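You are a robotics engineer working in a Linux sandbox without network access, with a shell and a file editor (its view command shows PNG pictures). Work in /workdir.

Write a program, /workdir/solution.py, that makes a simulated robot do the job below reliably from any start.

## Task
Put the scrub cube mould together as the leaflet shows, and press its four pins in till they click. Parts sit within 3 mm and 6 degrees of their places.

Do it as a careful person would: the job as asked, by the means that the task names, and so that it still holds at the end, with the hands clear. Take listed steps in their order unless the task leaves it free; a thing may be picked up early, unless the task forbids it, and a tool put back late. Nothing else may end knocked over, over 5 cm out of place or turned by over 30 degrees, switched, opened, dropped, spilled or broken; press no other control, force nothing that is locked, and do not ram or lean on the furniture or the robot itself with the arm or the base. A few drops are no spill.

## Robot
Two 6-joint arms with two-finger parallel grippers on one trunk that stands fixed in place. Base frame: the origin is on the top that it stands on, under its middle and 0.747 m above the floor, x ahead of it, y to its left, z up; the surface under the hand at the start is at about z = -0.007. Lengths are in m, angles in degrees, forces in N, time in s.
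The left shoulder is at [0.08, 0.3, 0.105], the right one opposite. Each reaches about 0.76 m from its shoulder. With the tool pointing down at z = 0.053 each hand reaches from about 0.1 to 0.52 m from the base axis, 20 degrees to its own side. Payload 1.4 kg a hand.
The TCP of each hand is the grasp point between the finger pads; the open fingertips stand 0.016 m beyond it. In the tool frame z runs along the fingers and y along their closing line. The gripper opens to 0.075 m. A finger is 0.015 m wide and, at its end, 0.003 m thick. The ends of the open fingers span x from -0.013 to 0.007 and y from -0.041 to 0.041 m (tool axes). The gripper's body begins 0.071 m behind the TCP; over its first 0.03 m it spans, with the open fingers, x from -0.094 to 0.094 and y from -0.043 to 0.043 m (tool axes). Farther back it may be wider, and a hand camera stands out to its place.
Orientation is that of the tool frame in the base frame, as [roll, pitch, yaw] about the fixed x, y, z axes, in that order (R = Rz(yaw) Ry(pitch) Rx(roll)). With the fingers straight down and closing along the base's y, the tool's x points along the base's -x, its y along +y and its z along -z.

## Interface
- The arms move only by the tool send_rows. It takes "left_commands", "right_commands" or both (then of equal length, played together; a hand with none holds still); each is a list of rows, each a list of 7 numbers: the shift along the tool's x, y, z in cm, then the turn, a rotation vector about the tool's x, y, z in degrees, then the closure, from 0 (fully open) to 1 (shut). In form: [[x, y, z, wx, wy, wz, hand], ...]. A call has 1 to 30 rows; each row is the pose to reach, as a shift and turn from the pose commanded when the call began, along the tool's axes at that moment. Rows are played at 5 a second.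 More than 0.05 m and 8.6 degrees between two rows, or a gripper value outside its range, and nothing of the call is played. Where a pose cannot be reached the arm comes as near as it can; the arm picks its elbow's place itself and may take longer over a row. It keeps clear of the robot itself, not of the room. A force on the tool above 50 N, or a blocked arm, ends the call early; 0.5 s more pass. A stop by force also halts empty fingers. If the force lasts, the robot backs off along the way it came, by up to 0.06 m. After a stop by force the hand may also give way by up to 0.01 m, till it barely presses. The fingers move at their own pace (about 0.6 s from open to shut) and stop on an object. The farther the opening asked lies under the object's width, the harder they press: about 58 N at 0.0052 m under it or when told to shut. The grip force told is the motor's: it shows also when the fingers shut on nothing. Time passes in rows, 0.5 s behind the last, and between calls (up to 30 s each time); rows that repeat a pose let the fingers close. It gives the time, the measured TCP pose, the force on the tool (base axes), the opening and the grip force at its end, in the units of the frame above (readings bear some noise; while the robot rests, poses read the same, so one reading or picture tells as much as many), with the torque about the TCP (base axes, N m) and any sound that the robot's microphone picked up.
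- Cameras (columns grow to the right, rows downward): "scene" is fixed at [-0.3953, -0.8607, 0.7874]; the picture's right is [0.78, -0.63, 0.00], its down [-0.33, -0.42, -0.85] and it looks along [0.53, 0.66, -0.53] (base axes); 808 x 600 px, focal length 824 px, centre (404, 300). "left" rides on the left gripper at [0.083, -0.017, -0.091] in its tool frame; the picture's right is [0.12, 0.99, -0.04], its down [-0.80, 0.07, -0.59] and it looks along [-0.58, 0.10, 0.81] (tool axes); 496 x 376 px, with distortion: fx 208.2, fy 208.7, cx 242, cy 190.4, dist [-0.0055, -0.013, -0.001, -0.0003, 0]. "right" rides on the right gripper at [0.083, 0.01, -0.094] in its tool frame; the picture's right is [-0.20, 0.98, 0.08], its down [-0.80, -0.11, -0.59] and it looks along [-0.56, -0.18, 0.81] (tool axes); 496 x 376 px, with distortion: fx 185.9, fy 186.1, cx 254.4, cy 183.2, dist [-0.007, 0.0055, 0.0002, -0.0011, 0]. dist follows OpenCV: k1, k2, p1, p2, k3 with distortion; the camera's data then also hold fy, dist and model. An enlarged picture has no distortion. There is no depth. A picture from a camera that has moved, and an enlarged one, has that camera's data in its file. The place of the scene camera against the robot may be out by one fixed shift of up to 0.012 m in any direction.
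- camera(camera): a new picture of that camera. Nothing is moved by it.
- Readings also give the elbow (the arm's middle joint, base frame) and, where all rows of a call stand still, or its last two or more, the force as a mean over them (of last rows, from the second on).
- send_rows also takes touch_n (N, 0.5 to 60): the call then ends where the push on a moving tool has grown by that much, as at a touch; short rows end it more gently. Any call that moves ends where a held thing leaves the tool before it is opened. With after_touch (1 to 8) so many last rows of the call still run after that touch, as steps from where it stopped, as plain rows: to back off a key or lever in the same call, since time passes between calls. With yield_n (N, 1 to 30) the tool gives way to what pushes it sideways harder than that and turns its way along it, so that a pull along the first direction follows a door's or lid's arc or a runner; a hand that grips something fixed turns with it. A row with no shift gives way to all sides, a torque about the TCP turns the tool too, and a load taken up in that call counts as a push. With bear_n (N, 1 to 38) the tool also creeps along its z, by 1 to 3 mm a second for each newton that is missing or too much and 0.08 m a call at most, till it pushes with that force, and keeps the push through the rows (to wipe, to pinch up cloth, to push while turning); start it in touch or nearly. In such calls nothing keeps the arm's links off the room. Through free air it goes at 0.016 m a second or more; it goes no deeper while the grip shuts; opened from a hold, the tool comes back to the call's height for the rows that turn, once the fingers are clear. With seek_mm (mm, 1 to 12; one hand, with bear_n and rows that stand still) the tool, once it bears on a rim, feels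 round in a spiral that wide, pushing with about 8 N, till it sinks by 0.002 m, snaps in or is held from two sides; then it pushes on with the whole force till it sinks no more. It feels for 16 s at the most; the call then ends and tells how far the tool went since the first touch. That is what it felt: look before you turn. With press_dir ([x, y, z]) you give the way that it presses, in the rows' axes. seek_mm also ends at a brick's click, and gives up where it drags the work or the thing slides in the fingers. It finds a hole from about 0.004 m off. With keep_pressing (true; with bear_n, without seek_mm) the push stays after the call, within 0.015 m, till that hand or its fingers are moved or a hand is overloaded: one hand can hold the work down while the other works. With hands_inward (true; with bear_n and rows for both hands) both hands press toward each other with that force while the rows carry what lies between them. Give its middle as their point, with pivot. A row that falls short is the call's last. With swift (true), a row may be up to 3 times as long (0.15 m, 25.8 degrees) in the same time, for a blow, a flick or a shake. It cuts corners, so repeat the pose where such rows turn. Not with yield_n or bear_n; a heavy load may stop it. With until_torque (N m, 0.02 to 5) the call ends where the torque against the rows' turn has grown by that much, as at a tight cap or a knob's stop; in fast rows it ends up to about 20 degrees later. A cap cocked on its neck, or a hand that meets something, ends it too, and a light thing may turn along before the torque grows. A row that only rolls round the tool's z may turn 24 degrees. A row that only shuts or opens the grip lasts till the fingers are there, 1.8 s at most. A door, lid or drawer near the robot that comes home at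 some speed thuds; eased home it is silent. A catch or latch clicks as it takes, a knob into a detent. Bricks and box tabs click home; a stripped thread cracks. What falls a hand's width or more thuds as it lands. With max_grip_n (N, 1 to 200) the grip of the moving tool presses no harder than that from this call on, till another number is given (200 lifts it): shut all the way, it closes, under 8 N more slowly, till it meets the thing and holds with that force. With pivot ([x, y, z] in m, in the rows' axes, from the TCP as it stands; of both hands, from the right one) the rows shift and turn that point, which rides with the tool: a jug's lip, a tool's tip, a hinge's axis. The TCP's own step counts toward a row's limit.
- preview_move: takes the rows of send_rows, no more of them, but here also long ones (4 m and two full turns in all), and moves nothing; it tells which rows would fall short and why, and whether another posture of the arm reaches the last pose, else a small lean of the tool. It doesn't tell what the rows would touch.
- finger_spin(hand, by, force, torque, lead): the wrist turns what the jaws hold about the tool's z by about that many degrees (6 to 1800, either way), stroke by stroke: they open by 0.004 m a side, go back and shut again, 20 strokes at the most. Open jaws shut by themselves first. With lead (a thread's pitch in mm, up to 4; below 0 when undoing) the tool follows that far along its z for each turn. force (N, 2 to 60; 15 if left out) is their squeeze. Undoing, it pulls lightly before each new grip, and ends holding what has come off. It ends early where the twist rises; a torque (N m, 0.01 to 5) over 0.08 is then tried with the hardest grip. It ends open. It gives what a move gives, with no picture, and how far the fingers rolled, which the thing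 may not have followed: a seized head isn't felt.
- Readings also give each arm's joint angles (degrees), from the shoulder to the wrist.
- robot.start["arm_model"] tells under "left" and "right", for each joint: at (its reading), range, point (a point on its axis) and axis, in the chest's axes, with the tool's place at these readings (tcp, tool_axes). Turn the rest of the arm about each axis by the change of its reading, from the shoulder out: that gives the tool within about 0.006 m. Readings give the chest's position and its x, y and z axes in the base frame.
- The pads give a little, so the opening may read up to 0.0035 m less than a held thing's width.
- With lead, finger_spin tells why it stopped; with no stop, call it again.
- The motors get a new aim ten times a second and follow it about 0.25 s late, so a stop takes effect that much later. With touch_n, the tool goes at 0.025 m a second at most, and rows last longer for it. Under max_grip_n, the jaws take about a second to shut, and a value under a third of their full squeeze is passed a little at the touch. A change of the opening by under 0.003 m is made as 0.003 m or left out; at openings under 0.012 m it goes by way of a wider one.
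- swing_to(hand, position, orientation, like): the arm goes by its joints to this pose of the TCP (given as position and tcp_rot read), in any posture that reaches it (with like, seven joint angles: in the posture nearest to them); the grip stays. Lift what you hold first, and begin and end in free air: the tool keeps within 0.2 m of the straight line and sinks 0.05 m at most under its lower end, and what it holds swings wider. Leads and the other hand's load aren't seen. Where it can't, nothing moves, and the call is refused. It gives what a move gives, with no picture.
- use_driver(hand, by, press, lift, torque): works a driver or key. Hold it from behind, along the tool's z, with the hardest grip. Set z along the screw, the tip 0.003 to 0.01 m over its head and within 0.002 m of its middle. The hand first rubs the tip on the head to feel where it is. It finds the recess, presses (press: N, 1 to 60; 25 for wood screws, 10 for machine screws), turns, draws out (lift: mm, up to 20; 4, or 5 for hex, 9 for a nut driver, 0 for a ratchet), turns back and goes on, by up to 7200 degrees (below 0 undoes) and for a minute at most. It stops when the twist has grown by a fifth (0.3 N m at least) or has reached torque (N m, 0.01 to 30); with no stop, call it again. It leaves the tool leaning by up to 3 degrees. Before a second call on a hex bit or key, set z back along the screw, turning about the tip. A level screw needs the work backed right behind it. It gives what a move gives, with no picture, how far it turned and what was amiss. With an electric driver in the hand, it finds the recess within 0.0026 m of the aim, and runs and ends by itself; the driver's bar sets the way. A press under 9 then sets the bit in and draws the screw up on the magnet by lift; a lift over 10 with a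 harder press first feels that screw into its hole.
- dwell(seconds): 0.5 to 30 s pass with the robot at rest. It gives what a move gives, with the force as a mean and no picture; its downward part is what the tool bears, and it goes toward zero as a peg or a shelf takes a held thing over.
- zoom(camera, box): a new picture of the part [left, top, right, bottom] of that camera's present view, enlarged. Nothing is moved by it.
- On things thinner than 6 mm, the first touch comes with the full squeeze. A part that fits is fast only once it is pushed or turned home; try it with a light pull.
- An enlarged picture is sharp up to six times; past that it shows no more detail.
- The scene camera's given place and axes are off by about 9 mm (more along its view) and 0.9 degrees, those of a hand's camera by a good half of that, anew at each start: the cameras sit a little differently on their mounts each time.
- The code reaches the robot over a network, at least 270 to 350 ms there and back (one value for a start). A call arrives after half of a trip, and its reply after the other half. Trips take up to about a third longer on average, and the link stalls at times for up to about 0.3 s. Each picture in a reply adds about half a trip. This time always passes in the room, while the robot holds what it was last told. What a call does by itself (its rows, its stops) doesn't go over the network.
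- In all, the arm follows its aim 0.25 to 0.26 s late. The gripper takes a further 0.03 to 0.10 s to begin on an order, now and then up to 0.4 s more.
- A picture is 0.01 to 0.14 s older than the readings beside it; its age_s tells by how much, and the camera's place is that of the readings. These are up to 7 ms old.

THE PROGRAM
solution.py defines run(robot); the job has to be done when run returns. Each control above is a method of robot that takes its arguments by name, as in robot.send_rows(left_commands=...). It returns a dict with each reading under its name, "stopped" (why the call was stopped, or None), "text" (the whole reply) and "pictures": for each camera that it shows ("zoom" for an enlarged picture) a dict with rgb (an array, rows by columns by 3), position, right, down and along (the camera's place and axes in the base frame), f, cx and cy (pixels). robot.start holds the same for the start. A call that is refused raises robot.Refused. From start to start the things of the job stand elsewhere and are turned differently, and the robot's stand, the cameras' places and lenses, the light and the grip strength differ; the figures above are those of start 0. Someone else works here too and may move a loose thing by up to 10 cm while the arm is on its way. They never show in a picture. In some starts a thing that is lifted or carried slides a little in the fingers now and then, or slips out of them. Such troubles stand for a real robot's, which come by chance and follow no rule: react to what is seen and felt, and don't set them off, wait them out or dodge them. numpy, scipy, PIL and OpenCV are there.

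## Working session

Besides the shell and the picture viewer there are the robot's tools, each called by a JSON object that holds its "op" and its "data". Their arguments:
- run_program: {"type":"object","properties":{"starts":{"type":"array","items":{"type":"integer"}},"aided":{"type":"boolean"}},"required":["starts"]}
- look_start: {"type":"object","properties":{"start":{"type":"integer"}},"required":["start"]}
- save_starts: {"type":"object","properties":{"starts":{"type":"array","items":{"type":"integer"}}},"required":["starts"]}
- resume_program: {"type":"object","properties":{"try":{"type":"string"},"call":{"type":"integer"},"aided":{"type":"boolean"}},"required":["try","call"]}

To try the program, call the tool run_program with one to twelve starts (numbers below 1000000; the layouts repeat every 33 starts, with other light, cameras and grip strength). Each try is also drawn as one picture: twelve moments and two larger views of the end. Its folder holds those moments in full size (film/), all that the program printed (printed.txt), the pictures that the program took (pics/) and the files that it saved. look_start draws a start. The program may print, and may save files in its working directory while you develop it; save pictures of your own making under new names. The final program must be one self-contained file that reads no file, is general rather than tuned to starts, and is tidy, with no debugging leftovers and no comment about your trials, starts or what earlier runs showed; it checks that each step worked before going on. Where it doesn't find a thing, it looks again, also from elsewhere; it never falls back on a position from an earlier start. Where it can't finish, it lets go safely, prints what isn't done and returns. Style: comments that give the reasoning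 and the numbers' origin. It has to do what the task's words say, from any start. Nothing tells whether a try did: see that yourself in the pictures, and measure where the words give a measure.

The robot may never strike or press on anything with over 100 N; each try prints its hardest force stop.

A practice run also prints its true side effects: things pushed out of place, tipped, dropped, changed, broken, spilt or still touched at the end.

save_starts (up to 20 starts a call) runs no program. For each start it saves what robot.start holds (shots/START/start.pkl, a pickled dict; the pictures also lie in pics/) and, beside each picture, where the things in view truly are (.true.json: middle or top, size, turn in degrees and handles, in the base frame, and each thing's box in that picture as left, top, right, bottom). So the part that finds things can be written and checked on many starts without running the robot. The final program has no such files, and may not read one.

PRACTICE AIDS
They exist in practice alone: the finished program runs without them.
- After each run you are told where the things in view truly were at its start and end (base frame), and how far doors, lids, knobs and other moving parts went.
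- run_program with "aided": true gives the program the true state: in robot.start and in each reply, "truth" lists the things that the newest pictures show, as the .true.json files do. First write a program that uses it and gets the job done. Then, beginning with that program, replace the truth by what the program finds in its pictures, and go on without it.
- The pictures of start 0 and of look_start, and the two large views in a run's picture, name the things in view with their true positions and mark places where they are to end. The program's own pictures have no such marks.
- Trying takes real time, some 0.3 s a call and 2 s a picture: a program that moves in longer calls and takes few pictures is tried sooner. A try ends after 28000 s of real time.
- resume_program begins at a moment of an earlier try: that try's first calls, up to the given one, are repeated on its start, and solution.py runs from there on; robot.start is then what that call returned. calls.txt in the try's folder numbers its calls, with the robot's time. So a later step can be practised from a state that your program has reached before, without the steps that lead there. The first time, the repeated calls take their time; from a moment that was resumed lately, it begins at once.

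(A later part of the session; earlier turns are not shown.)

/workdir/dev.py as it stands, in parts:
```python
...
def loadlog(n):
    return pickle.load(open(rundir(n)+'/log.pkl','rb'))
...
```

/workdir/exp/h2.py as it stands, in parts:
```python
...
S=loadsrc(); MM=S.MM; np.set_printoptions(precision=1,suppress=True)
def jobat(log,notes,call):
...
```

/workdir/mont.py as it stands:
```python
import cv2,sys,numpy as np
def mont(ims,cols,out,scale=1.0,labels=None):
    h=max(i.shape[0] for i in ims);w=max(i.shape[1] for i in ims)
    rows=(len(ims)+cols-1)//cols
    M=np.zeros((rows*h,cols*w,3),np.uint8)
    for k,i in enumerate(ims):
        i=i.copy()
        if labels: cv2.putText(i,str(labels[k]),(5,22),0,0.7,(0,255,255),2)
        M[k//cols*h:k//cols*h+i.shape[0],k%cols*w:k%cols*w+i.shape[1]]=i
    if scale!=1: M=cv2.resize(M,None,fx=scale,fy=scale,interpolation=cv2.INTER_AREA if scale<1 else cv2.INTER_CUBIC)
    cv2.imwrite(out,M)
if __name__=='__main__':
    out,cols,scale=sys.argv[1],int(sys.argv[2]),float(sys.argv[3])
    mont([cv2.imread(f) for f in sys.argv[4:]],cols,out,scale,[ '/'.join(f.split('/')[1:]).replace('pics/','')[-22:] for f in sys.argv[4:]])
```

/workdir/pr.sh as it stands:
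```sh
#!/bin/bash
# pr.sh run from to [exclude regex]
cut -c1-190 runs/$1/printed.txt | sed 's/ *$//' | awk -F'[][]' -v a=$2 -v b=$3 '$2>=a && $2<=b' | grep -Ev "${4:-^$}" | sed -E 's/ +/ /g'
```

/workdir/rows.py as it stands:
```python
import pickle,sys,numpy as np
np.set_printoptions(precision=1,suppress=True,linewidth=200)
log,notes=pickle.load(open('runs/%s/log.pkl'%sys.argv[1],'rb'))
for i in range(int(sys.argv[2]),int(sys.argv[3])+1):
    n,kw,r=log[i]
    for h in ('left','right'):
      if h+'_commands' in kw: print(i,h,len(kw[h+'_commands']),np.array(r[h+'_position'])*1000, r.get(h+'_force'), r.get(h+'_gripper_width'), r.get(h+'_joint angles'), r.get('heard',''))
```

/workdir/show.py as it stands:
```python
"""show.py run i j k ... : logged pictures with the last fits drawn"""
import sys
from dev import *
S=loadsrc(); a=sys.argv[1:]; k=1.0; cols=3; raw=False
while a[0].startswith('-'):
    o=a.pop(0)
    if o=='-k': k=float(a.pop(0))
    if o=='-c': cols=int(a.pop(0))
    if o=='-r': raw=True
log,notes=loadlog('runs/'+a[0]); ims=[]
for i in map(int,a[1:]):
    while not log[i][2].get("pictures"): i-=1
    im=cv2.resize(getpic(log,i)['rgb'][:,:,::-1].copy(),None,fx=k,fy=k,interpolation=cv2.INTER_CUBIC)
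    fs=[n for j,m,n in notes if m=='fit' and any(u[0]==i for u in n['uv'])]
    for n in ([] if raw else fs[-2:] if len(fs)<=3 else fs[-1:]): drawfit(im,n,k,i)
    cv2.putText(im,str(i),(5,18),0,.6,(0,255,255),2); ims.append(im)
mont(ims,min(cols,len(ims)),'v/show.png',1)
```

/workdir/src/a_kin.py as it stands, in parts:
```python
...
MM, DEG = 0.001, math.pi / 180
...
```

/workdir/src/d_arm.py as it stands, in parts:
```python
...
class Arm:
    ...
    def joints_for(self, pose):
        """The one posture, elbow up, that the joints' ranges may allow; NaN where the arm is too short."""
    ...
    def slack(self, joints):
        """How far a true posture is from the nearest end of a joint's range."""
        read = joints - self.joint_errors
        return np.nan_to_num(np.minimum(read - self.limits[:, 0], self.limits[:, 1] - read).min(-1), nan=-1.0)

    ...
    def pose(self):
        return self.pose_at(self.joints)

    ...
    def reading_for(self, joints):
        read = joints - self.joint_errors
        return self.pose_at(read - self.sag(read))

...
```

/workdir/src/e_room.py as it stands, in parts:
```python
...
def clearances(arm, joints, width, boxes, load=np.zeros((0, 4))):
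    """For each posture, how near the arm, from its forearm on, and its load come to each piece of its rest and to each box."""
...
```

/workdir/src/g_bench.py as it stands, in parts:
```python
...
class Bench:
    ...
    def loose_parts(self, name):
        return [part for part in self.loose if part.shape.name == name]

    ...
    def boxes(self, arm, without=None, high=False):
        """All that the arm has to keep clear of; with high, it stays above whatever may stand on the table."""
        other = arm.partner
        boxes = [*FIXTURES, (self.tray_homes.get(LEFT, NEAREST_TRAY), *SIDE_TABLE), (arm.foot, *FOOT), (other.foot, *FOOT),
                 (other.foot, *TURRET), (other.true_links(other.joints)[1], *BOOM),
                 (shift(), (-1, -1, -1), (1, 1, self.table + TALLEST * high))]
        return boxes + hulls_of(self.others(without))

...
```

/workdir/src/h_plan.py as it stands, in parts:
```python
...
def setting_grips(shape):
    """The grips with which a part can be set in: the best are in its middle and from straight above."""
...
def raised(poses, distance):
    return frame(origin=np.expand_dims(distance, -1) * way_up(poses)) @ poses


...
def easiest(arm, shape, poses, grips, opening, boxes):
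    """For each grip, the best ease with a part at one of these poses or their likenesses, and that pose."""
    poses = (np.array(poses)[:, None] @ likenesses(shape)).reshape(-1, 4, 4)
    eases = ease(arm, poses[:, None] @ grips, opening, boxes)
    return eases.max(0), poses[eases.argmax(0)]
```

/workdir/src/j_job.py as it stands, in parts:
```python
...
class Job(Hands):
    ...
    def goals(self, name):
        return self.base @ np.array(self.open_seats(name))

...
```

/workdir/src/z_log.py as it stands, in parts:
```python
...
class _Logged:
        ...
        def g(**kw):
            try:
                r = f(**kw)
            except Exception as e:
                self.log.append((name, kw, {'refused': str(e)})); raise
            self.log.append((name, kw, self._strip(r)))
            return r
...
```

```bash
cd /workdir && cat > exp/h3.py <<'EOF'
"""merit of each pin seat for each arm and lean"""
import sys; sys.path.insert(0,'.'); sys.path.insert(0,'exp')
from h2 import *
DEG=S.DEG
for arg in sys.argv[1:]:
    run,call=arg.split(':'); log,notes=loadlog('runs/'+run); job=jobat(log,notes,int(call))
    job.built=[p for p in job.built if p.shape.name!='pin']
    for a in job.arms: a.reading=a.reading_for(S.PARKED)
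    sh=job.shapes['pin']; g=S.setting_grips(sh)
    lean=np.round(np.degrees(np.arctan2(g.poses[:,0,2],-g.poses[:,2,2]))).astype(int)
    n=len(lean)//2
    print(arg,'base',job.base[:3,3]/MM, 'feet',[a.foot[:3,3]/MM for a in job.arms], [a.shoulder[:3,3]/MM for a in job.arms]); print(' '*30,' '.join('%4d'%l for l in lean[:n]))
    for goal in job.goals('pin'):
        for a in job.arms:
            e=S.easiest(a,sh,[goal],g.poses,g.opening,job.boxes(a))[0].reshape(2,n).max(0)
            print('%-30s'%(str(goal[:2,3]/MM)+a.hand),' '.join('%4.0f'%v if np.isfinite(v) else '   .' for v in e))
EOF
python3 exp/h3.py 030_start24:381 030_start90:381 030_start96:400; ls runs | tail -20
```

```text
030_start24:381 base [279.1 218.   17.9] feet [array([ 60. , 300. , 104.8]), array([  60. , -300. ,  104.8])] [array([ 55.8, 302.3, 108.4]), array([  61.5, -303.6,  107.4])]
                                -70  -66  -62  -58  -54  -50  -46  -40  -30  -20  -10    0   10   20   30   40   46   50   54   58   62   66   70
[186.5 305.3]left                 .    .    .    .    .    .    .   -6   -1   -2   -2   -2   -2   -4   -5  -21  -27  -28  -27  -30    .    .    .
[186.5 305.3]right                .  -34  -18  -19  -20  -20  -22    .    .    .    .    .    .    .    .    .    .    .    .    .    .    .    .
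[371.9 305.6]left                 .    .   -3   -0   -0   -0   -0   -0   -0   -0   -0   -0   -4   -7  -12  -19  -25  -28  -38  -38    .    .    .
[371.9 305.6]right                .    .    .    .    .    .    .    .    .    .    .    .    .    .    .    .    .    .    .    .    .    .    .
[186.9 130.4]left                 .  -21  -13  -18  -20   -0   -0   -0   -0   -0   -0   -0   -0   -1   -3    .    .    .    .    .    .    .    .
[186.9 130.4]right                .  -15   -2   -1   -0   -0   -0   -0   -0   -0   -5   -2   -3   -3   -5  -17  -25  -39    .    .    .    .    .
[372.2 130.8]left                 .  -29   -0   -0   -0   -0   -0   -0   -0   -0   -0   -0   -3   -3   -4  -17  -25  -38    .    .    .    .    .
[372.2 130.8]right                .  -20   -1   -0   -0   -0   -0   -0   -1    .    .    .    .   -3   -3   -5    .    .    .    .    .    .    .
030_start90:381 base [279.4 217.7  18.1] feet [array([ 60. , 300. , 105.1]), array([  60. , -300. ,  105.1])] [array([ 56.6, 301.9, 108.5]), array([  62.3, -302.5,  108.2])]
                                -70  -66  -62  -58  -54  -50  -46  -40  -30  -20  -10    0   10   20   30   40   46   50   54   58   62   66   70
[187.1 304.9]left                 .    .    .    .    .    .    .   -6   -1   -2   -2   -2   -2   -4   -5  -21  -25  -27  -26  -30    .    .    .
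[187.1 304.9]right                .  -39  -18  -19  -20  -20  -22    .    .    .    .    .    .    .    .    .    .    .    .    .    .    .    .
[372.2 305. ]left                 .  -38   -1   -0   -0   -0   -0   -0   -0   -0   -0   -0   -4   -7  -12  -19  -25  -28  -38  -38    .    .    .
[372.2 305. ]right                .    .    .    .    .    .    .    .    .    .    .    .    .    .    .    .    .    .    .    .    .    .    .
[187.2 130.3]left                 .  -20   -7  -11  -13   -0   -0   -0   -0   -0   -0   -0   -0   -1   -3    .    .    .    .    .    .    .    .
[187.2 130.3]right                .  -38  -11   -0   -0   -0   -0   -0   -0   -0   -4   -1   -3   -3   -5  -17  -25  -39    .    .    .    .    .
[372.3 130.4]left                 .   -4   -0   -0   -0   -0   -0   -0   -0   -0   -0   -0   -3   -3   -4  -17  -25  -38    .    .    .    .    .
[372.3 130.4]right                .    .   -1   -0   -0   -0   -0   -0   -1    .    .    .    .   -3   -2   -4    .    .    .    .    .    .    .
030_start96:400 base [268.2 231.5   7.1] feet [array([ 60. , 300. , 104.9]), array([  60. , -300. ,  104.9])] [array([ 73.7, 308.4, 104.7]), array([  59.2, -284. ,  103.2])]
                                -70  -66  -62  -58  -54  -50  -46  -40  -30  -20  -10    0   10   20   30   40   46   50   54   58   62   66   70
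[173.3 306.2]left                 .    .    .    .    .    .    .    .    .  -21   -4   -4   -3   -4   -5  -36    .    .    .    .    .    .    .
[173.3 306.2]right                .    .  -39  -21  -27  -22  -34    .    .    .    .    .    .    .    .    .    .    .    .    .    .    .    .
[348.6 322. ]left                 .    .   -2   -1   -0   -0   -0   -0   -0   -0   -0   -0   -0   -4   -7  -20  -26  -28  -29  -31    .    .    .
[348.6 322. ]right                .    .    .    .    .    .    .    .    .    .    .    .    .    .    .    .    .    .    .    .    .    .    .
[188.3 140.8]left                 .  -33  -21  -30  -26   -0   -0   -0   -0   -0   -0   -0   -0   -0   -2   -4    .    .    .    .    .    .    .
[188.3 140.8]right                .    .  -27   -3   -3   -3   -2   -1   -0   -0   -1   -1   -3   -4   -7  -19  -26  -40    .    .    .    .    .
[363.6 156.7]left                 .  -10   -0   -0   -0   -0   -0   -0   -0   -0   -0   -0   -0   -3   -4  -19  -24  -26    .    .    .    .    .
[363.6 156.7]right                .    .  -33   -1   -0   -0   -0   -0   -0    .    .    .    .  -11   -3  -21  -25  -27  -27    .    .    .    .
027_start28
027_start30
027_start32
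027_start36
027_start37
027_start43
027_start46
028_start30
029_start22
029_start24
029_start30
029_start32
029_start57
029_start63
030_start24
030_start50
030_start55
030_start70
030_start90
030_start96
```

```bash
cd /workdir && cat > exp/h4.py <<'EOF'
"""what limits a seat"""
import sys; sys.path.insert(0,'.'); sys.path.insert(0,'exp')
from h2 import *
DEG=S.DEG
run,call=sys.argv[1].split(':'); log,notes=loadlog('runs/'+run); job=jobat(log,notes,int(call))
for a in job.arms: a.reading=a.reading_for(S.PARKED)
sh=job.shapes['pin']; g=S.setting_grips(sh)
lean=np.round(np.degrees(np.arctan2(g.poses[:,0,2],-g.poses[:,2,2]))).astype(int); n=len(lean)//2
a=job.arms[0]; boxes=job.boxes(a)
names=['wrist']+['selfR%d'%k for k in range(5)]+['footR']+['selfT%d'%k for k in range(5)]+['post','behind','leaflet','sidetable','foot','ofoot','oturret','oboom','table']+['box%d'%i for i in range(200)]
for part in job.loose_parts('pin'):
    e=S.easiest(a,sh,[part.pose],g.poses,g.opening,job.boxes(a,part))[0].reshape(2,n).max(0)
    print(part.pose[:3,3]/MM,part.pose[:3,2]); print(' '.join('%4d'%l for l in lean[:n])); print(' '.join('%4.0f'%v if np.isfinite(v) else '   .' for v in e))
for goal in job.goals('pin'):
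    print('seat',goal[:3,3]/MM)
    for k in list(range(1,7))+list(range(n+1,n+7)):
        e,p=S.easiest(a,sh,[goal],g.poses[k:k+1],g.opening,boxes)
        tool=p[0]@g.poses[k]; out=[]
        for h in (0.0025,0.05):
            j=a.joints_for(S.raised(tool,h))[None]; c=S.clearances(a,j,g.opening,boxes)[0]
            out.append(' '.join('%s %.1f'%(names[i],c[i]/MM) for i in np.argsort(c)[:3])+' slack %.1f '%(a.slack(j)[0]/DEG)+str(np.round(j[0]/DEG)))
        print(lean[k],'%.1f'%e[0],' | '.join(out))
EOF
python3 exp/h4.py 030_start24:557; ./pr.sh 029_start57 330 760 "steer|held|mould|push|refit|straddle|gripped" | head -50
```

```text
[349.2 563.6  14.2] [-1.   0.3  0. ]
 -70  -66  -62  -58  -54  -50  -46  -40  -30  -20  -10    0   10   20   30   40   46   50   54   58   62   66   70
  -1   -1   -2   -2  -21    .    .    .    .    .    .    .    .    .    .    .    .  -41  -14   -1   -1   -1   -1
seat [185.8 130.4  55.2]
-66 -inf box36 -13.3 table -8.1 box8 -5.0 slack -51.2 [ 68.  38.  92. 114. 110. 170.] | box41 26.7 box42 28.3 footR 30.0 slack -51.2 [ 68.  34.  87. 123. 110. 170.]
-62 -12.0 foot 0.0 footR 1.1 table 2.7 slack 14.4 [ 89. -43. 160.  29. 145.  50.] | footR 2.9 foot 3.1 post 21.4 slack 24.7 [ 89. -45. 150.  41. 145.  50.]
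-58 -16.1 foot -0.5 footR 0.7 box8 6.9 slack 16.7 [ 85. -43. 158.  31. 140.  48.] | footR 6.1 foot 7.9 post 20.8 slack 27.1 [ 85. -44. 148.  43. 140.  48.]
-54 -18.4 foot -0.8 footR 0.4 box8 6.7 slack 19.1 [ 82. -41. 156.  32. 135.  47.] | footR 11.6 foot 14.7 post 22.7 slack 29.6 [ 82. -43. 145.  44. 135.  47.]
-50 -0.1 post 5.0 box8 8.9 box1 9.8 slack 26.3 [ 81. -31. 148.  41. 136.  61.] | post 5.0 footR 30.0 sidetable 30.0 slack 35.7 [ 81. -33. 138.  53. 136.  61.]
-46 -0.0 box8 8.8 box1 9.7 post 16.5 slack 28.2 [ 77. -30. 146.  42. 131.  59.] | post 16.4 footR 30.0 sidetable 30.0 slack 35.0 [ 77. -32. 136.  54. 131.  59.]
-66 -24.4 table -1.7 foot -0.6 footR 0.7 slack 13.1 [ 92. -44. 162.  28. 150.  52.] | foot 2.2 footR 2.8 post 23.8 slack 23.5 [ 92. -46. 151.  41. 150.  52.]
-62 -11.9 foot 0.0 footR 1.3 table 7.9 slack 15.5 [ 89. -44. 159.  30. 145.  50.] | footR 4.7 foot 5.7 post 21.4 slack 25.9 [ 89. -45. 149.  42. 145.  50.]
-58 -16.1 foot -0.5 footR 0.8 box8 8.9 slack 17.8 [ 85. -43. 157.  32. 140.  48.] | footR 9.1 foot 11.5 post 20.8 slack 28.3 [ 85. -44. 146.  44. 140.  48.]
-54 -18.3 foot -0.8 footR 0.5 box8 8.9 slack 20.2 [ 82. -42. 154.  34. 135.  47.] | footR 15.4 foot 18.8 post 22.7 slack 30.8 [ 82. -42. 144.  45. 135.  47.]
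-50 -0.0 post 5.0 box8 11.2 box1 11.9 slack 27.4 [ 81. -31. 147.  43. 136.  61.] | post 5.0 footR 30.0 sidetable 30.0 slack 34.5 [ 81. -33. 137.  54. 136.  61.]
-46 -0.0 box8 10.9 box1 11.6 post 16.5 slack 29.2 [ 77. -31. 145.  44. 131.  59.] | post 16.5 footR 30.0 sidetable 30.0 slack 33.8 [ 77. -32. 135.  55. 131.  59.]
[333] at [ 0.07 0.35 -2.08] [-1.7 2.4 4. ]
[354] rises pin [-8.86] 0.95
[354] MOVE pin left -5.6 [147.3 541.23 12.62] lean 90 w 19 [0. 0.] [-349. 75.1 -4.54] [ 0.17 -0. -0.99]
[364] DELIVER -inf
[364] LAY -7.3 [353.07 565.46 14.63] [-0.87 0.5 0. ]
[368] laid [1.29 0.48 0. ] [-2.7 -3.1 2.6]
[371] MOVE pin left -7.2 [353.07 565.46 14.63] lean 58 w 19 [0. 0.] [-87.29 92.52 37.26] [ 0.53 -0. -0.85]
[381] DELIVER -1.2
[404] at [1.02 0.57 5. ] [-3.2 -0.3 5.6]
[405] deeper [-2. 2.1 -4.18] [-1.9 -0.3 9.2]
[429] rises pin [-9.14] 0.92
[429] MOVE pin left -7.0 [ 95.4 450.94 10.72] lean 105 w 19 [0. 0.] [-347.7 71.44 -4.04] [ 0.25 -0. -0.97]
[439] DELIVER -inf
[439] LAY -6.9 [353.07 565.46 14.63] [-0.87 0.5 0. ]
[443] laid [0.84 0.02 0.2 ] [3. 0.9 2.5]
[446] MOVE pin left -6.1 [353.07 565.46 14.63] lean 58 w 19 [0. 0.] [ 87.29 -92.52 37.26] [ 0.53 -0. -0.85]
[457] DELIVER -0.6
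[470] at [-0.92 -0.34 2.05] [ 1.6 -0.3 6.6]
[471] STOP None ["left hand out of reach, approached as far as the arm can: row 3 (row 3: the arm would meet the robot's body; short by 0.009 m and 2.0 degrees)", "left joints allow a turn a
[471] SETBACK the left arm was stopped: out of reach
[482] plate cross divider [283.33 260.63 18.89] 0.8 score 1.00 share 0.64
[482] plate cross divider [283.52 217.93 19.19] 1.0 score 1.00 share 0.99
[482] plate cross divider [283.93 176.36 19.25] 0.9 score 0.79 share 0.81
[500] rises pin [-9.09] 0.96
[507] pin [220.32 480.46 14.82] [-0.09 -1. -0.01] [0.63 0.88] [0.63 0.9 ] miss 0.1
[507] MOVE pin left -18.2 [220.32 480.46 14.82] lean 75 w 8 [-3. 0.] [-344.86 72.89 -4.27] [-0.27 0.17 -0.95]
[518] DELIVER -inf
[518] LAY -5.0 [352.02 562.93 14.63] [-0.97 0.26 0. ]
[522] laid [-0.04 1.1 -0.43] [1.1 1.5 3.3]
[525] MOVE pin left -4.8 [352.02 562.93 14.63] lean 58 w 19 [0. 0.] [87.29 92.52 37.26] [ 0.53 -0. -0.85]
[535] DELIVER -0.5
[551] at [ 0.23 -0.79 4.83] [-3.9 1.4 6.1]
[552] deeper [-1.59 -1.98 -4.97] [-1.6 -0.3 8.6]
[572] rises pin [-9.09] 0.84
```

```bash
cd /workdir && ./pr.sh 030_start24 566 625 "push|refit" | head -70; python3 rows.py 030_start24 586 606 | cut -c1-220; python3 exp/h2.py 030_start24:591:l 030_start24:606:l
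```

```text
[566] gripped 17.5
[568] held [-0.96 0.26 0.63 -0.08 -0.37 0.25] 0.72
[568] DELIVER -19.6
[572] held [-0.95 0.29 0.99 -0.12 -2.73 0.35] 0.69
[572] mould [ 1.33 1.36 1.27 -0.38 -0.13 -0.03] 0.82
[575] held [-0.54 0.12 0.21 -0.06 0.6 0.22] 0.70
[575] mould [-1.22 0.16 -0.36 -0.21 0.07 0.27] 0.72
[575] steer [-4.75 0.02 3.28]
[578] held [-0.89 0.22 1. -0.14 -1.71 0.47] 0.73
[578] mould [ 1.58 -0.41 1.48 0.74 -0.17 -0.51] 0.80
[578] steer [ 2.01 0.53 -1.21]
[581] held [-0.92 0.26 1.04 -0.13 -1.97 0.44] 0.73
[581] mould [ 0.13 -0.19 1.1 0.61 -0.11 -0.34] 0.82
[581] steer [ 1.57 -0.4 -1.62]
[584] held [-1. 0.22 0.91 -0.1 -0.67 0.36] 0.72
[584] mould [-0.08 0.07 0.67 0.3 -0.04 -0.02] 0.80
[584] steer [-0.72 1.08 -2.07]
[587] held [-0.44 0.05 -0.16 -0.03 1.67 0.14] 0.75
[587] mould [-1.01 0.46 0.13 0.2 -0.17 0.52] 0.81
[587] steer [-3.35 -0.09 1.53]
[591] held [-0.09 0.16 0.31 -0.05 -3.68 0.14] 0.82
[591] mould [-1.45 0.45 -0.72 -0.12 0.33 0. ] 0.80
[591] at [ 5.41 -0.05 -1.31] [-6.6 3. 7.8]
[594] held [-0.44 0.08 0.04 -0.06 0.72 0.25] 0.75
[594] mould [ 2.02 -0.78 0.45 0.07 -0.09 -0.6 ] 0.81
[597] held [-0.89 0.22 0.78 -0.1 -0.62 0.35] 0.76
[597] mould [ 0.04 -0.1 0.28 0.07 -0.08 0.08] 0.81
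[597] steer [ 1.07 1.43 -0.53]
[600] held [-0.43 0.05 -0.13 -0.04 1.36 0.17] 0.72
[600] mould [-1.45 0.45 0.23 0.07 -0.1 0.71] 0.80
[600] steer [-3.3 0.12 0.6 ]
[603] held [ 0.32 -0.08 -0.85 -0.05 1.06 0.29] 0.80
[603] mould [ 1.23 -0.41 -0.29 -0.1 0.2 -0.44] 0.80
[603] steer [-0.84 -0.46 1.7 ]
[606] held [-1.02 0.23 0.72 -0.07 0.24 0.23] 0.74
[606] mould [-0.5 -0.55 -1.56 -0.31 0.57 -0.48] 0.70
[606] at [ 9.28 -6.07 12.77] [-2.6 3.6 9.1]
[609] held [-0.8 0.23 0.6 -0.1 -0.63 0.35] 0.73
[609] mould [ 1.42 0.39 1.44 0.1 -0.61 -0.06] 0.75
[612] held [-0.99 0.26 0.97 -0.12 -1.14 0.39] 0.72
[612] mould [-1.08 0.22 0.23 0.23 -0.33 0.76] 0.77
[612] steer [-1.16 0.2 0.25]
[615] held [-0.93 0.21 0.73 -0.09 -0.3 0.32] 0.73
[615] mould [-0.67 0.07 -0.07 0.06 0.13 0.17] 0.78
[615] steer [-1.18 0.55 0.56]
[618] held [-0.57 0.08 -0.05 -0.03 1.64 0.13] 0.74
[618] mould [ 0.2 -0.22 0.47 0.12 -0.21 -0.09] 0.78
[618] steer [-2.08 0.62 0.82]
[621] held [-0.19 0.02 -0.46 -0.02 1.71 0.12] 0.78
[621] mould [ 0.93 -0.18 -0.31 -0.09 0.21 -0.17] 0.79
[621] steer [-0.98 -0.07 0.11]
[624] held [-0.89 0.3 1.11 -0.15 -3.34 0.47] 0.74
[624] mould [-0.79 -0.06 -1.53 -0.29 0.73 -0.51] 0.74
[624] at [11.22 -6.59 12.99] [-1.4 2.4 8.8]
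588 left 1 [180.7 128.6  78.9] [2.2, -0.8, 2.3] 0.0175 [91.7, -44.9, 0.0, 158.6, 31.0, 149.4, 50.3] 
589 left 8 [182.  129.6  60.8] [-6.6, 3.0, 7.8] 0.0175 [91.7, -42.8, 0.0, 162.4, 25.5, 150.1, 50.2] 
592 left 2 [181.6 130.4  78.3] [3.8, 1.8, -4.3] 0.0175 [92.0, -44.7, 0.0, 158.8, 31.2, 150.1, 50.1] 
595 left 1 [176.8 131.4  77.6] [0.7, -1.0, -1.6] 0.0175 [92.8, -44.9, 0.0, 158.0, 34.1, 149.2, 52.6] 
598 left 1 [176.9 129.8  79.4] [-0.1, 0.4, -0.5] 0.0175 [92.3, -44.9, 0.0, 157.5, 34.0, 148.4, 52.1] 
601 left 1 [178.3 128.9  79.7] [2.4, 2.2, -0.3] 0.0175 [92.7, -43.4, 0.0, 157.3, 33.8, 149.9, 53.5] 
604 left 8 [181.8 122.9  73.6] [-2.6, 3.6, 9.1] 0.0175 [93.0, -42.1, 0.0, 160.4, 26.5, 152.3, 52.4] 
030_start24:591:l force [-6.6  3.   7.8] table -0.4921350635630171 joints [ 91.9 -42.8 162.4  26.9 148.8  51.5]
  -7.8 [-1000. -1000. -1000.] [1000.  1000.    -0.5] tool [ 90.6 -17.2 -98.6]
  -2.6 [ -40. -110. -200.] [ 40. 110. -40.] tool [  50.   -8. -112.]
  4.4 [-78.9  -5.2   0. ] [78.9  5.2 37.9] tool [-3.3 10.3 15. ]
  10.5 [-103.1   -5.2    0. ] [103.1   5.2  48.4] tool [-3.3 10.3 15. ]
030_start24:606:l force [-2.6  3.6  9.1] table -0.4921350635630171 joints [ 93.  -42.3 160.3  27.9 150.8  53.4]
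  1.7 [-1000. -1000. -1000.] [1000.  1000.    -0.5] tool [ 90.6 -17.2 -98.6]
  6.7 [ -40. -110. -200.] [ 40. 110. -40.] tool [  50.   -8. -112.]
  8.2 [-78.9  -5.2   0. ] [78.9  5.2 37.9] tool [ 5.4 10.3 15. ]
  14.8 [-103.1   -5.2    0. ] [103.1   5.2  48.4] tool [ 5.4 10.3 15. ]
```

```bash
cd /workdir && ./pr.sh 030_start90 55 100 "plate " | head -40; ./pr.sh 030_start96 60 100 "plate " | head -40;  ./pr.sh 030_start24 60 90 "plate " | head -30
```

```text
[58] pin [127.13 471.63 10.39] [-0.59 -0.81 -0.01] [0.63 0.94] [0.63 1.18] miss 0.2
[63] pin [220.3 476.56 13.58] [-0.1 -0.99 0.01] [0.67 0.85] [0.67 1.1 ] miss 0.4
[68] pin [198.59 394.99 47.01] [0.01 0. 1. ] [0.89 0.56] [ 0.02 -0.02] miss 0.4
[68] MOVE pin left -9.8 [176.94 502.87 45.83] lean 50 w 19 [0. 0.] [-444.98 70.48 -9.39] [ 0.84 0. -0.54]
[71] refit [ 1.31 -3.58 1.19 0.32 -0.38 6.8 ] 0.90
[73] refit [-0.16 0.46 1.54 -0.01 -0.2 1.93] 0.90
[73] steer [ 1.51 -0.14 -2.16]
[74] steer [-0.63 -0.42 -1.11]
[75] straddle over 26 away 0.0 [-0.59 0.18 -1.86] [-0.8 -0.3 1.5]
[75] steer [-0.59 0.18 -1.86]
[77] gripped 0.0
[78] SETBACK the fingers haven't closed on the pin as they should
[84] find mould [-0. -0.94 1.64 0.1 -0.01 -0.08] [1. 1. 0.46 0.44]
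[92] pin [221.43 478.67 14.51] [-0.1 -1. -0.01] [0.63 0.84] [0.63 0.93] miss 0.3
[97] pin [197.8 393.79 47.74] [ 0.01 -0. 1. ] [0.82 0.56] [ 0.02 -0.02] miss 0.6
[63] pin [178.46 404.69 32.65] [-0.04 -0.02 1. ] [0.65 0.43] [ 0.02 -0.02] miss 2.8
[67] pin [142.7 546.76 34.46] [-0.08 -0.01 1. ] [0.91 0.53] [ 0.02 -0.02] miss 0.1
[71] pin [118.37 489.1 -1.06] [0.56 0.83 0.01] [0.94 0.72] [1.15 0.73] miss 0.0
[71] MOVE pin left -10.1 [142.7 546.76 34.46] lean 46 w 18 [0. 0.] [-426.91 80.89 -8.93] [ 0.77 0. -0.64]
[74] refit [ 0.37 0.9 0.06 0.52 -0.35 -0.72] 0.88
[76] refit [-0.06 0.15 0.11 0.09 -0.29 1.52] 0.90
[76] steer [-1.08 0. 0.41]
[77] steer [ 1.11 -0.46 -1.82]
[78] steer [ 0.21 -0.45 -0.62]
[79] straddle over 30 away 0.0 [-0.25 0.34 -2.35] [-0.6 -0.6 1.5]
[79] steer [-0.25 0.34 -2.35]
[81] gripped 0.0
[82] SETBACK the fingers haven't closed on the pin as they should
[88] find mould [ 0.09 -0.1 0.69 -0.08 -0.08 -0.13] [1. 1. 0.43 0.53]
[96] pin [198.38 630.46 -2.43] [ 1. -0.05 -0.01] [0.93 0.67] [1.2 0.67] miss 0.1
[100] pin [172.07 400.9 42.66] [0.49 0.21 0.84] [0.42 0.38] [ 0.02 -0.02] miss 0.4
[100] pin [168.85 400.96 50.3 ] [-0.75 -0.15 0.64] [0.39 0.3 ] [0.39 0.3 ] miss 2.0
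[100] pin [172.11 400.89 42.39] [0.49 0.25 0.84] [0.4 0.39] [ 0.02 -0.02] miss 0.0
[62] pin [113.64 486.65 10.73] [-0.54 -0.84 -0.01] [0.94 0.61] [1.2 0.61] miss 0.1
[67] pin [224.28 476.72 11.27] [-0.09 -1. 0.01] [0.64 0.82] [0.64 1.04] miss 0.5
[74] pin [196.69 395.23 47.8 ] [0.01 0. 1. ] [0.96 0.57] [ 0.02 -0.02] miss 0.0
[74] MOVE pin left -10.8 [175.89 503.47 45.11] lean 50 w 19 [0. 0.] [-436.2 84.98 -9.4 ] [ 0.84 -0.04 -0.55]
[77] refit [ 1.05 -4.53 1.19 -0.24 -0.63 -0.82] 0.84
[79] refit [ 0.54 -0.57 0.87 0.75 0.53 2.01] 0.88
[79] steer [-0.72 0.42 1.57]
[80] straddle over 26 away 0.0 [-0.27 1.32 -0.36] [ 0.4 -0.3 2.2]
[80] steer [-0.27 1.32 -0.36]
[81] steer [0. 1.32 0.01]
[83] gripped 17.7
[85] held [ 0.54 -0.05 -1.61 0.01 0.76 0.03] 0.82
[85] DELIVER -4.0
[85] LAY [350. 667.76 8.97] [-0.87 0.5 0. ]
[88] held [ 0.12 0.04 -1.22 -0.02 -0.5 -0.05] 0.87
[88] steer [-1.37 0.21 36.68]
[90] laid [ 1.26 1.19 -0.68] [-0.9 0.4 1.5]
```

```bash
cd /workdir && cat tr.py; python3 tr.py 030_start90 pin 66 92 | cut -c1-200 | head -30; python3 rows.py 030_start90 69 80 | cut -c1-200; python3 show.py -c 2 030_start90 71 73
```

```text
"""tr.py run [name] [from to]: changes of the true poses, by call"""
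import sys
from dev import *
log,notes=loadlog('runs/'+sys.argv[1]); name=sys.argv[2] if len(sys.argv)>2 else ''
a,b=(int(sys.argv[3]),int(sys.argv[4])) if len(sys.argv)>4 else (0,9999)
seen=set()
for i,l in enumerate(log):
    for t in l[2].get('truth',[]):
        k=(t['name'],tuple(t['centre']),t.get('tilt'))
        if name in t['name'] and k not in seen:
            seen.add(k)
            if a<=i<=b: print(i,t['name'],t['centre'],'yaw',t.get('yaw'),'tilt',t.get('tilt'),t.get('foot_top_z'))
76 locking pin [0.138, 0.497, 0.009] yaw 53.0 tilt 90 [-0.001, 0.018]
76 locking pin [0.147, 0.459, 0.009] yaw 104.0 tilt 90 [-0.005, 0.022]
69 left 20 [172.3 499.5  99.2] [2.7, -3.0, 1.5] 0.0295 [-103.0, 4.9, 0.0, 133.6, 65.4, 38.1, 58.5] 
70 left 2 [172.4 499.3  99.2] [0.7, -0.6, 1.1] 0.0295 [-103.0, 4.8, 0.0, 133.6, 65.4, 38.1, 58.5] 
72 left 3 [173.4 495.8  75. ] [-3.8, 4.8, -1.3] 0.0295 [-104.5, 2.4, 0.0, 143.1, 52.1, 35.4, 66.6] 
74 left 1 [171.9 495.   76.8] [-1.1, 0.4, 0.0] 0.0295 [-105.2, 0.5, 0.0, 144.3, 51.5, 35.2, 68.3] 
75 left 10 [172.  495.5  50.1] [-0.8, -0.3, 1.5] 0.0295 [-105.2, 5.7, 0.0, 147.1, 42.8, 35.2, 68.7] 
76 left 3 [172.2 495.2  49.7] [-0.2, -1.0, 0.0] 0.0 [-105.3, 5.7, 0.0, 147.6, 42.3, 34.9, 69.2] 
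77 left 3 [172.2 495.2  49.7] [-0.2, -0.6, -0.8] 0.0 [-105.3, 5.7, 0.0, 147.6, 42.3, 34.9, 69.2] 
78 left 3 [172.4 495.   49.9] [0.2, 0.2, 0.3] 0.03 [-105.3, 5.7, 0.0, 147.5, 42.4, 34.9, 69.2] 
80 left 3 [172.4 495.   49.9] [0.3, -0.1, 0.5] 0.03 [-105.3, 5.7, 0.0, 147.5, 42.4, 34.9, 69.2] 
```

View /workdir/v/show.png

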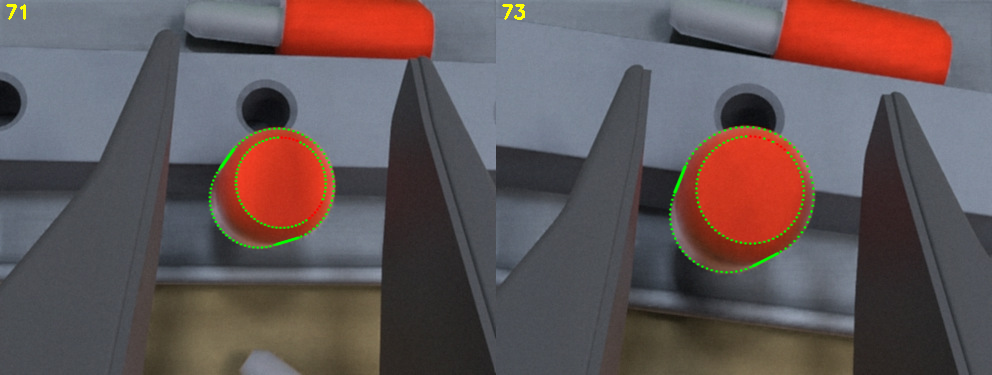

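```bash
cd /workdir && cat > exp/t1.py <<'EOF'
import sys; sys.path.insert(0,'.')
from dev import *
for run,a,b in (('030_start90',72,79),('030_start96',76,83),('030_start24',78,85)):
    log,notes=loadlog('runs/'+run)
    for i in range(a,b):
        print(run,i,log[i][0],log[i][2].get('time_s'),[(t['centre'],t.get('tilt')) for t in log[i][2].get('truth',[]) if 'pin' in t['name']], log[i][2].get('heard'))
EOF
python3 exp/t1.py | cut -c1-250; python3 show.py -c 2 030_start96 74 76
```

```text
030_start90 72 send_rows 193.4 [([0.229, 0.487, 0.014], 90), ([0.187, 0.5, 0.034], 8), ([0.143, 0.479, 0.008], 90), ([0.206, 0.393, 0.035], 0)] None
030_start90 73 zoom None [([0.229, 0.487, 0.014], 90), ([0.187, 0.5, 0.034], 8), ([0.143, 0.479, 0.008], 90), ([0.206, 0.393, 0.035], 0)] None
030_start90 74 send_rows 195.0 [([0.229, 0.487, 0.014], 90), ([0.187, 0.5, 0.034], 8), ([0.143, 0.479, 0.008], 90), ([0.206, 0.393, 0.035], 0)] None
030_start90 75 send_rows 197.8 [([0.229, 0.487, 0.014], 90), ([0.187, 0.5, 0.034], 8), ([0.143, 0.479, 0.008], 90), ([0.206, 0.393, 0.035], 0)] None
030_start90 76 send_rows 200.9 [([0.229, 0.487, 0.014], 90), ([0.138, 0.497, 0.009], 90), ([0.147, 0.459, 0.009], 90), ([0.206, 0.393, 0.035], 0)] None
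030_start90 77 send_rows 202.3 [([0.229, 0.487, 0.014], 90), ([0.138, 0.497, 0.009], 90), ([0.147, 0.459, 0.009], 90), ([0.206, 0.393, 0.035], 0)] None
030_start90 78 send_rows 204.3 [([0.229, 0.487, 0.014], 90), ([0.138, 0.497, 0.009], 90), ([0.147, 0.459, 0.009], 90), ([0.206, 0.393, 0.035], 0)] None
030_start96 76 zoom None [([0.143, 0.538, 0.024], 6), ([0.187, 0.62, -0.001], 90), ([0.113, 0.472, -0.001], 90), ([0.175, 0.395, 0.024], 0)] None
030_start96 77 send_rows 223.7 [([0.143, 0.538, 0.024], 6), ([0.187, 0.62, -0.001], 90), ([0.113, 0.472, -0.001], 90), ([0.175, 0.395, 0.024], 0)] None
030_start96 78 send_rows 224.8 [([0.143, 0.538, 0.024], 6), ([0.187, 0.62, -0.001], 90), ([0.113, 0.472, -0.001], 90), ([0.175, 0.395, 0.024], 0)] None
030_start96 79 send_rows 228.1 [([0.143, 0.538, 0.024], 6), ([0.187, 0.62, -0.001], 90), ([0.113, 0.472, -0.001], 90), ([0.175, 0.395, 0.024], 0)] None
030_start96 80 send_rows 231.2 [([0.125, 0.527, 0.003], 102), ([0.187, 0.62, -0.001], 90), ([0.113, 0.472, -0.001], 90), ([0.175, 0.395, 0.024], 0)] None
030_start96 81 send_rows 232.7 [([0.125, 0.527, 0.003], 102), ([0.187, 0.62, -0.001], 90), ([0.113, 0.472, -0.001], 90), ([0.175, 0.395, 0.024], 0)] None
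030_start96 82 send_rows 234.3 [([0.125, 0.527, 0.003], 102), ([0.187, 0.62, -0.001], 90), ([0.113, 0.472, -0.001], 90), ([0.175, 0.395, 0.024], 0)] None
030_start24 78 send_rows 216.3 [([0.234, 0.487, 0.014], 90), ([0.187, 0.5, 0.034], 8), ([0.131, 0.494, 0.008], 90), ([0.206, 0.393, 0.035], 0)] None
030_start24 79 zoom None [([0.234, 0.487, 0.014], 90), ([0.187, 0.5, 0.034], 8), ([0.131, 0.494, 0.008], 90), ([0.206, 0.393, 0.035], 0)] None
030_start24 80 send_rows 219.7 [([0.234, 0.487, 0.014], 90), ([0.187, 0.5, 0.034], 8), ([0.131, 0.494, 0.008], 90), ([0.206, 0.393, 0.035], 0)] None
030_start24 81 send_rows 220.8 [([0.234, 0.487, 0.014], 90), ([0.187, 0.5, 0.034], 8), ([0.131, 0.494, 0.008], 90), ([0.206, 0.393, 0.035], 0)] None
030_start24 82 send_rows 223.0 [([0.234, 0.487, 0.014], 90), ([0.187, 0.5, 0.034], 7), ([0.131, 0.494, 0.008], 90), ([0.206, 0.393, 0.035], 0)] None
030_start24 83 send_rows 224.5 [([0.234, 0.487, 0.014], 90), ([0.187, 0.5, 0.034], 7), ([0.131, 0.494, 0.008], 90), ([0.206, 0.393, 0.035], 0)] None
030_start24 84 send_rows 226.7 [([0.234, 0.487, 0.014], 90), ([0.186, 0.497, 0.084], 7), ([0.131, 0.494, 0.009], 90), ([0.206, 0.393, 0.035], 0)] None
```

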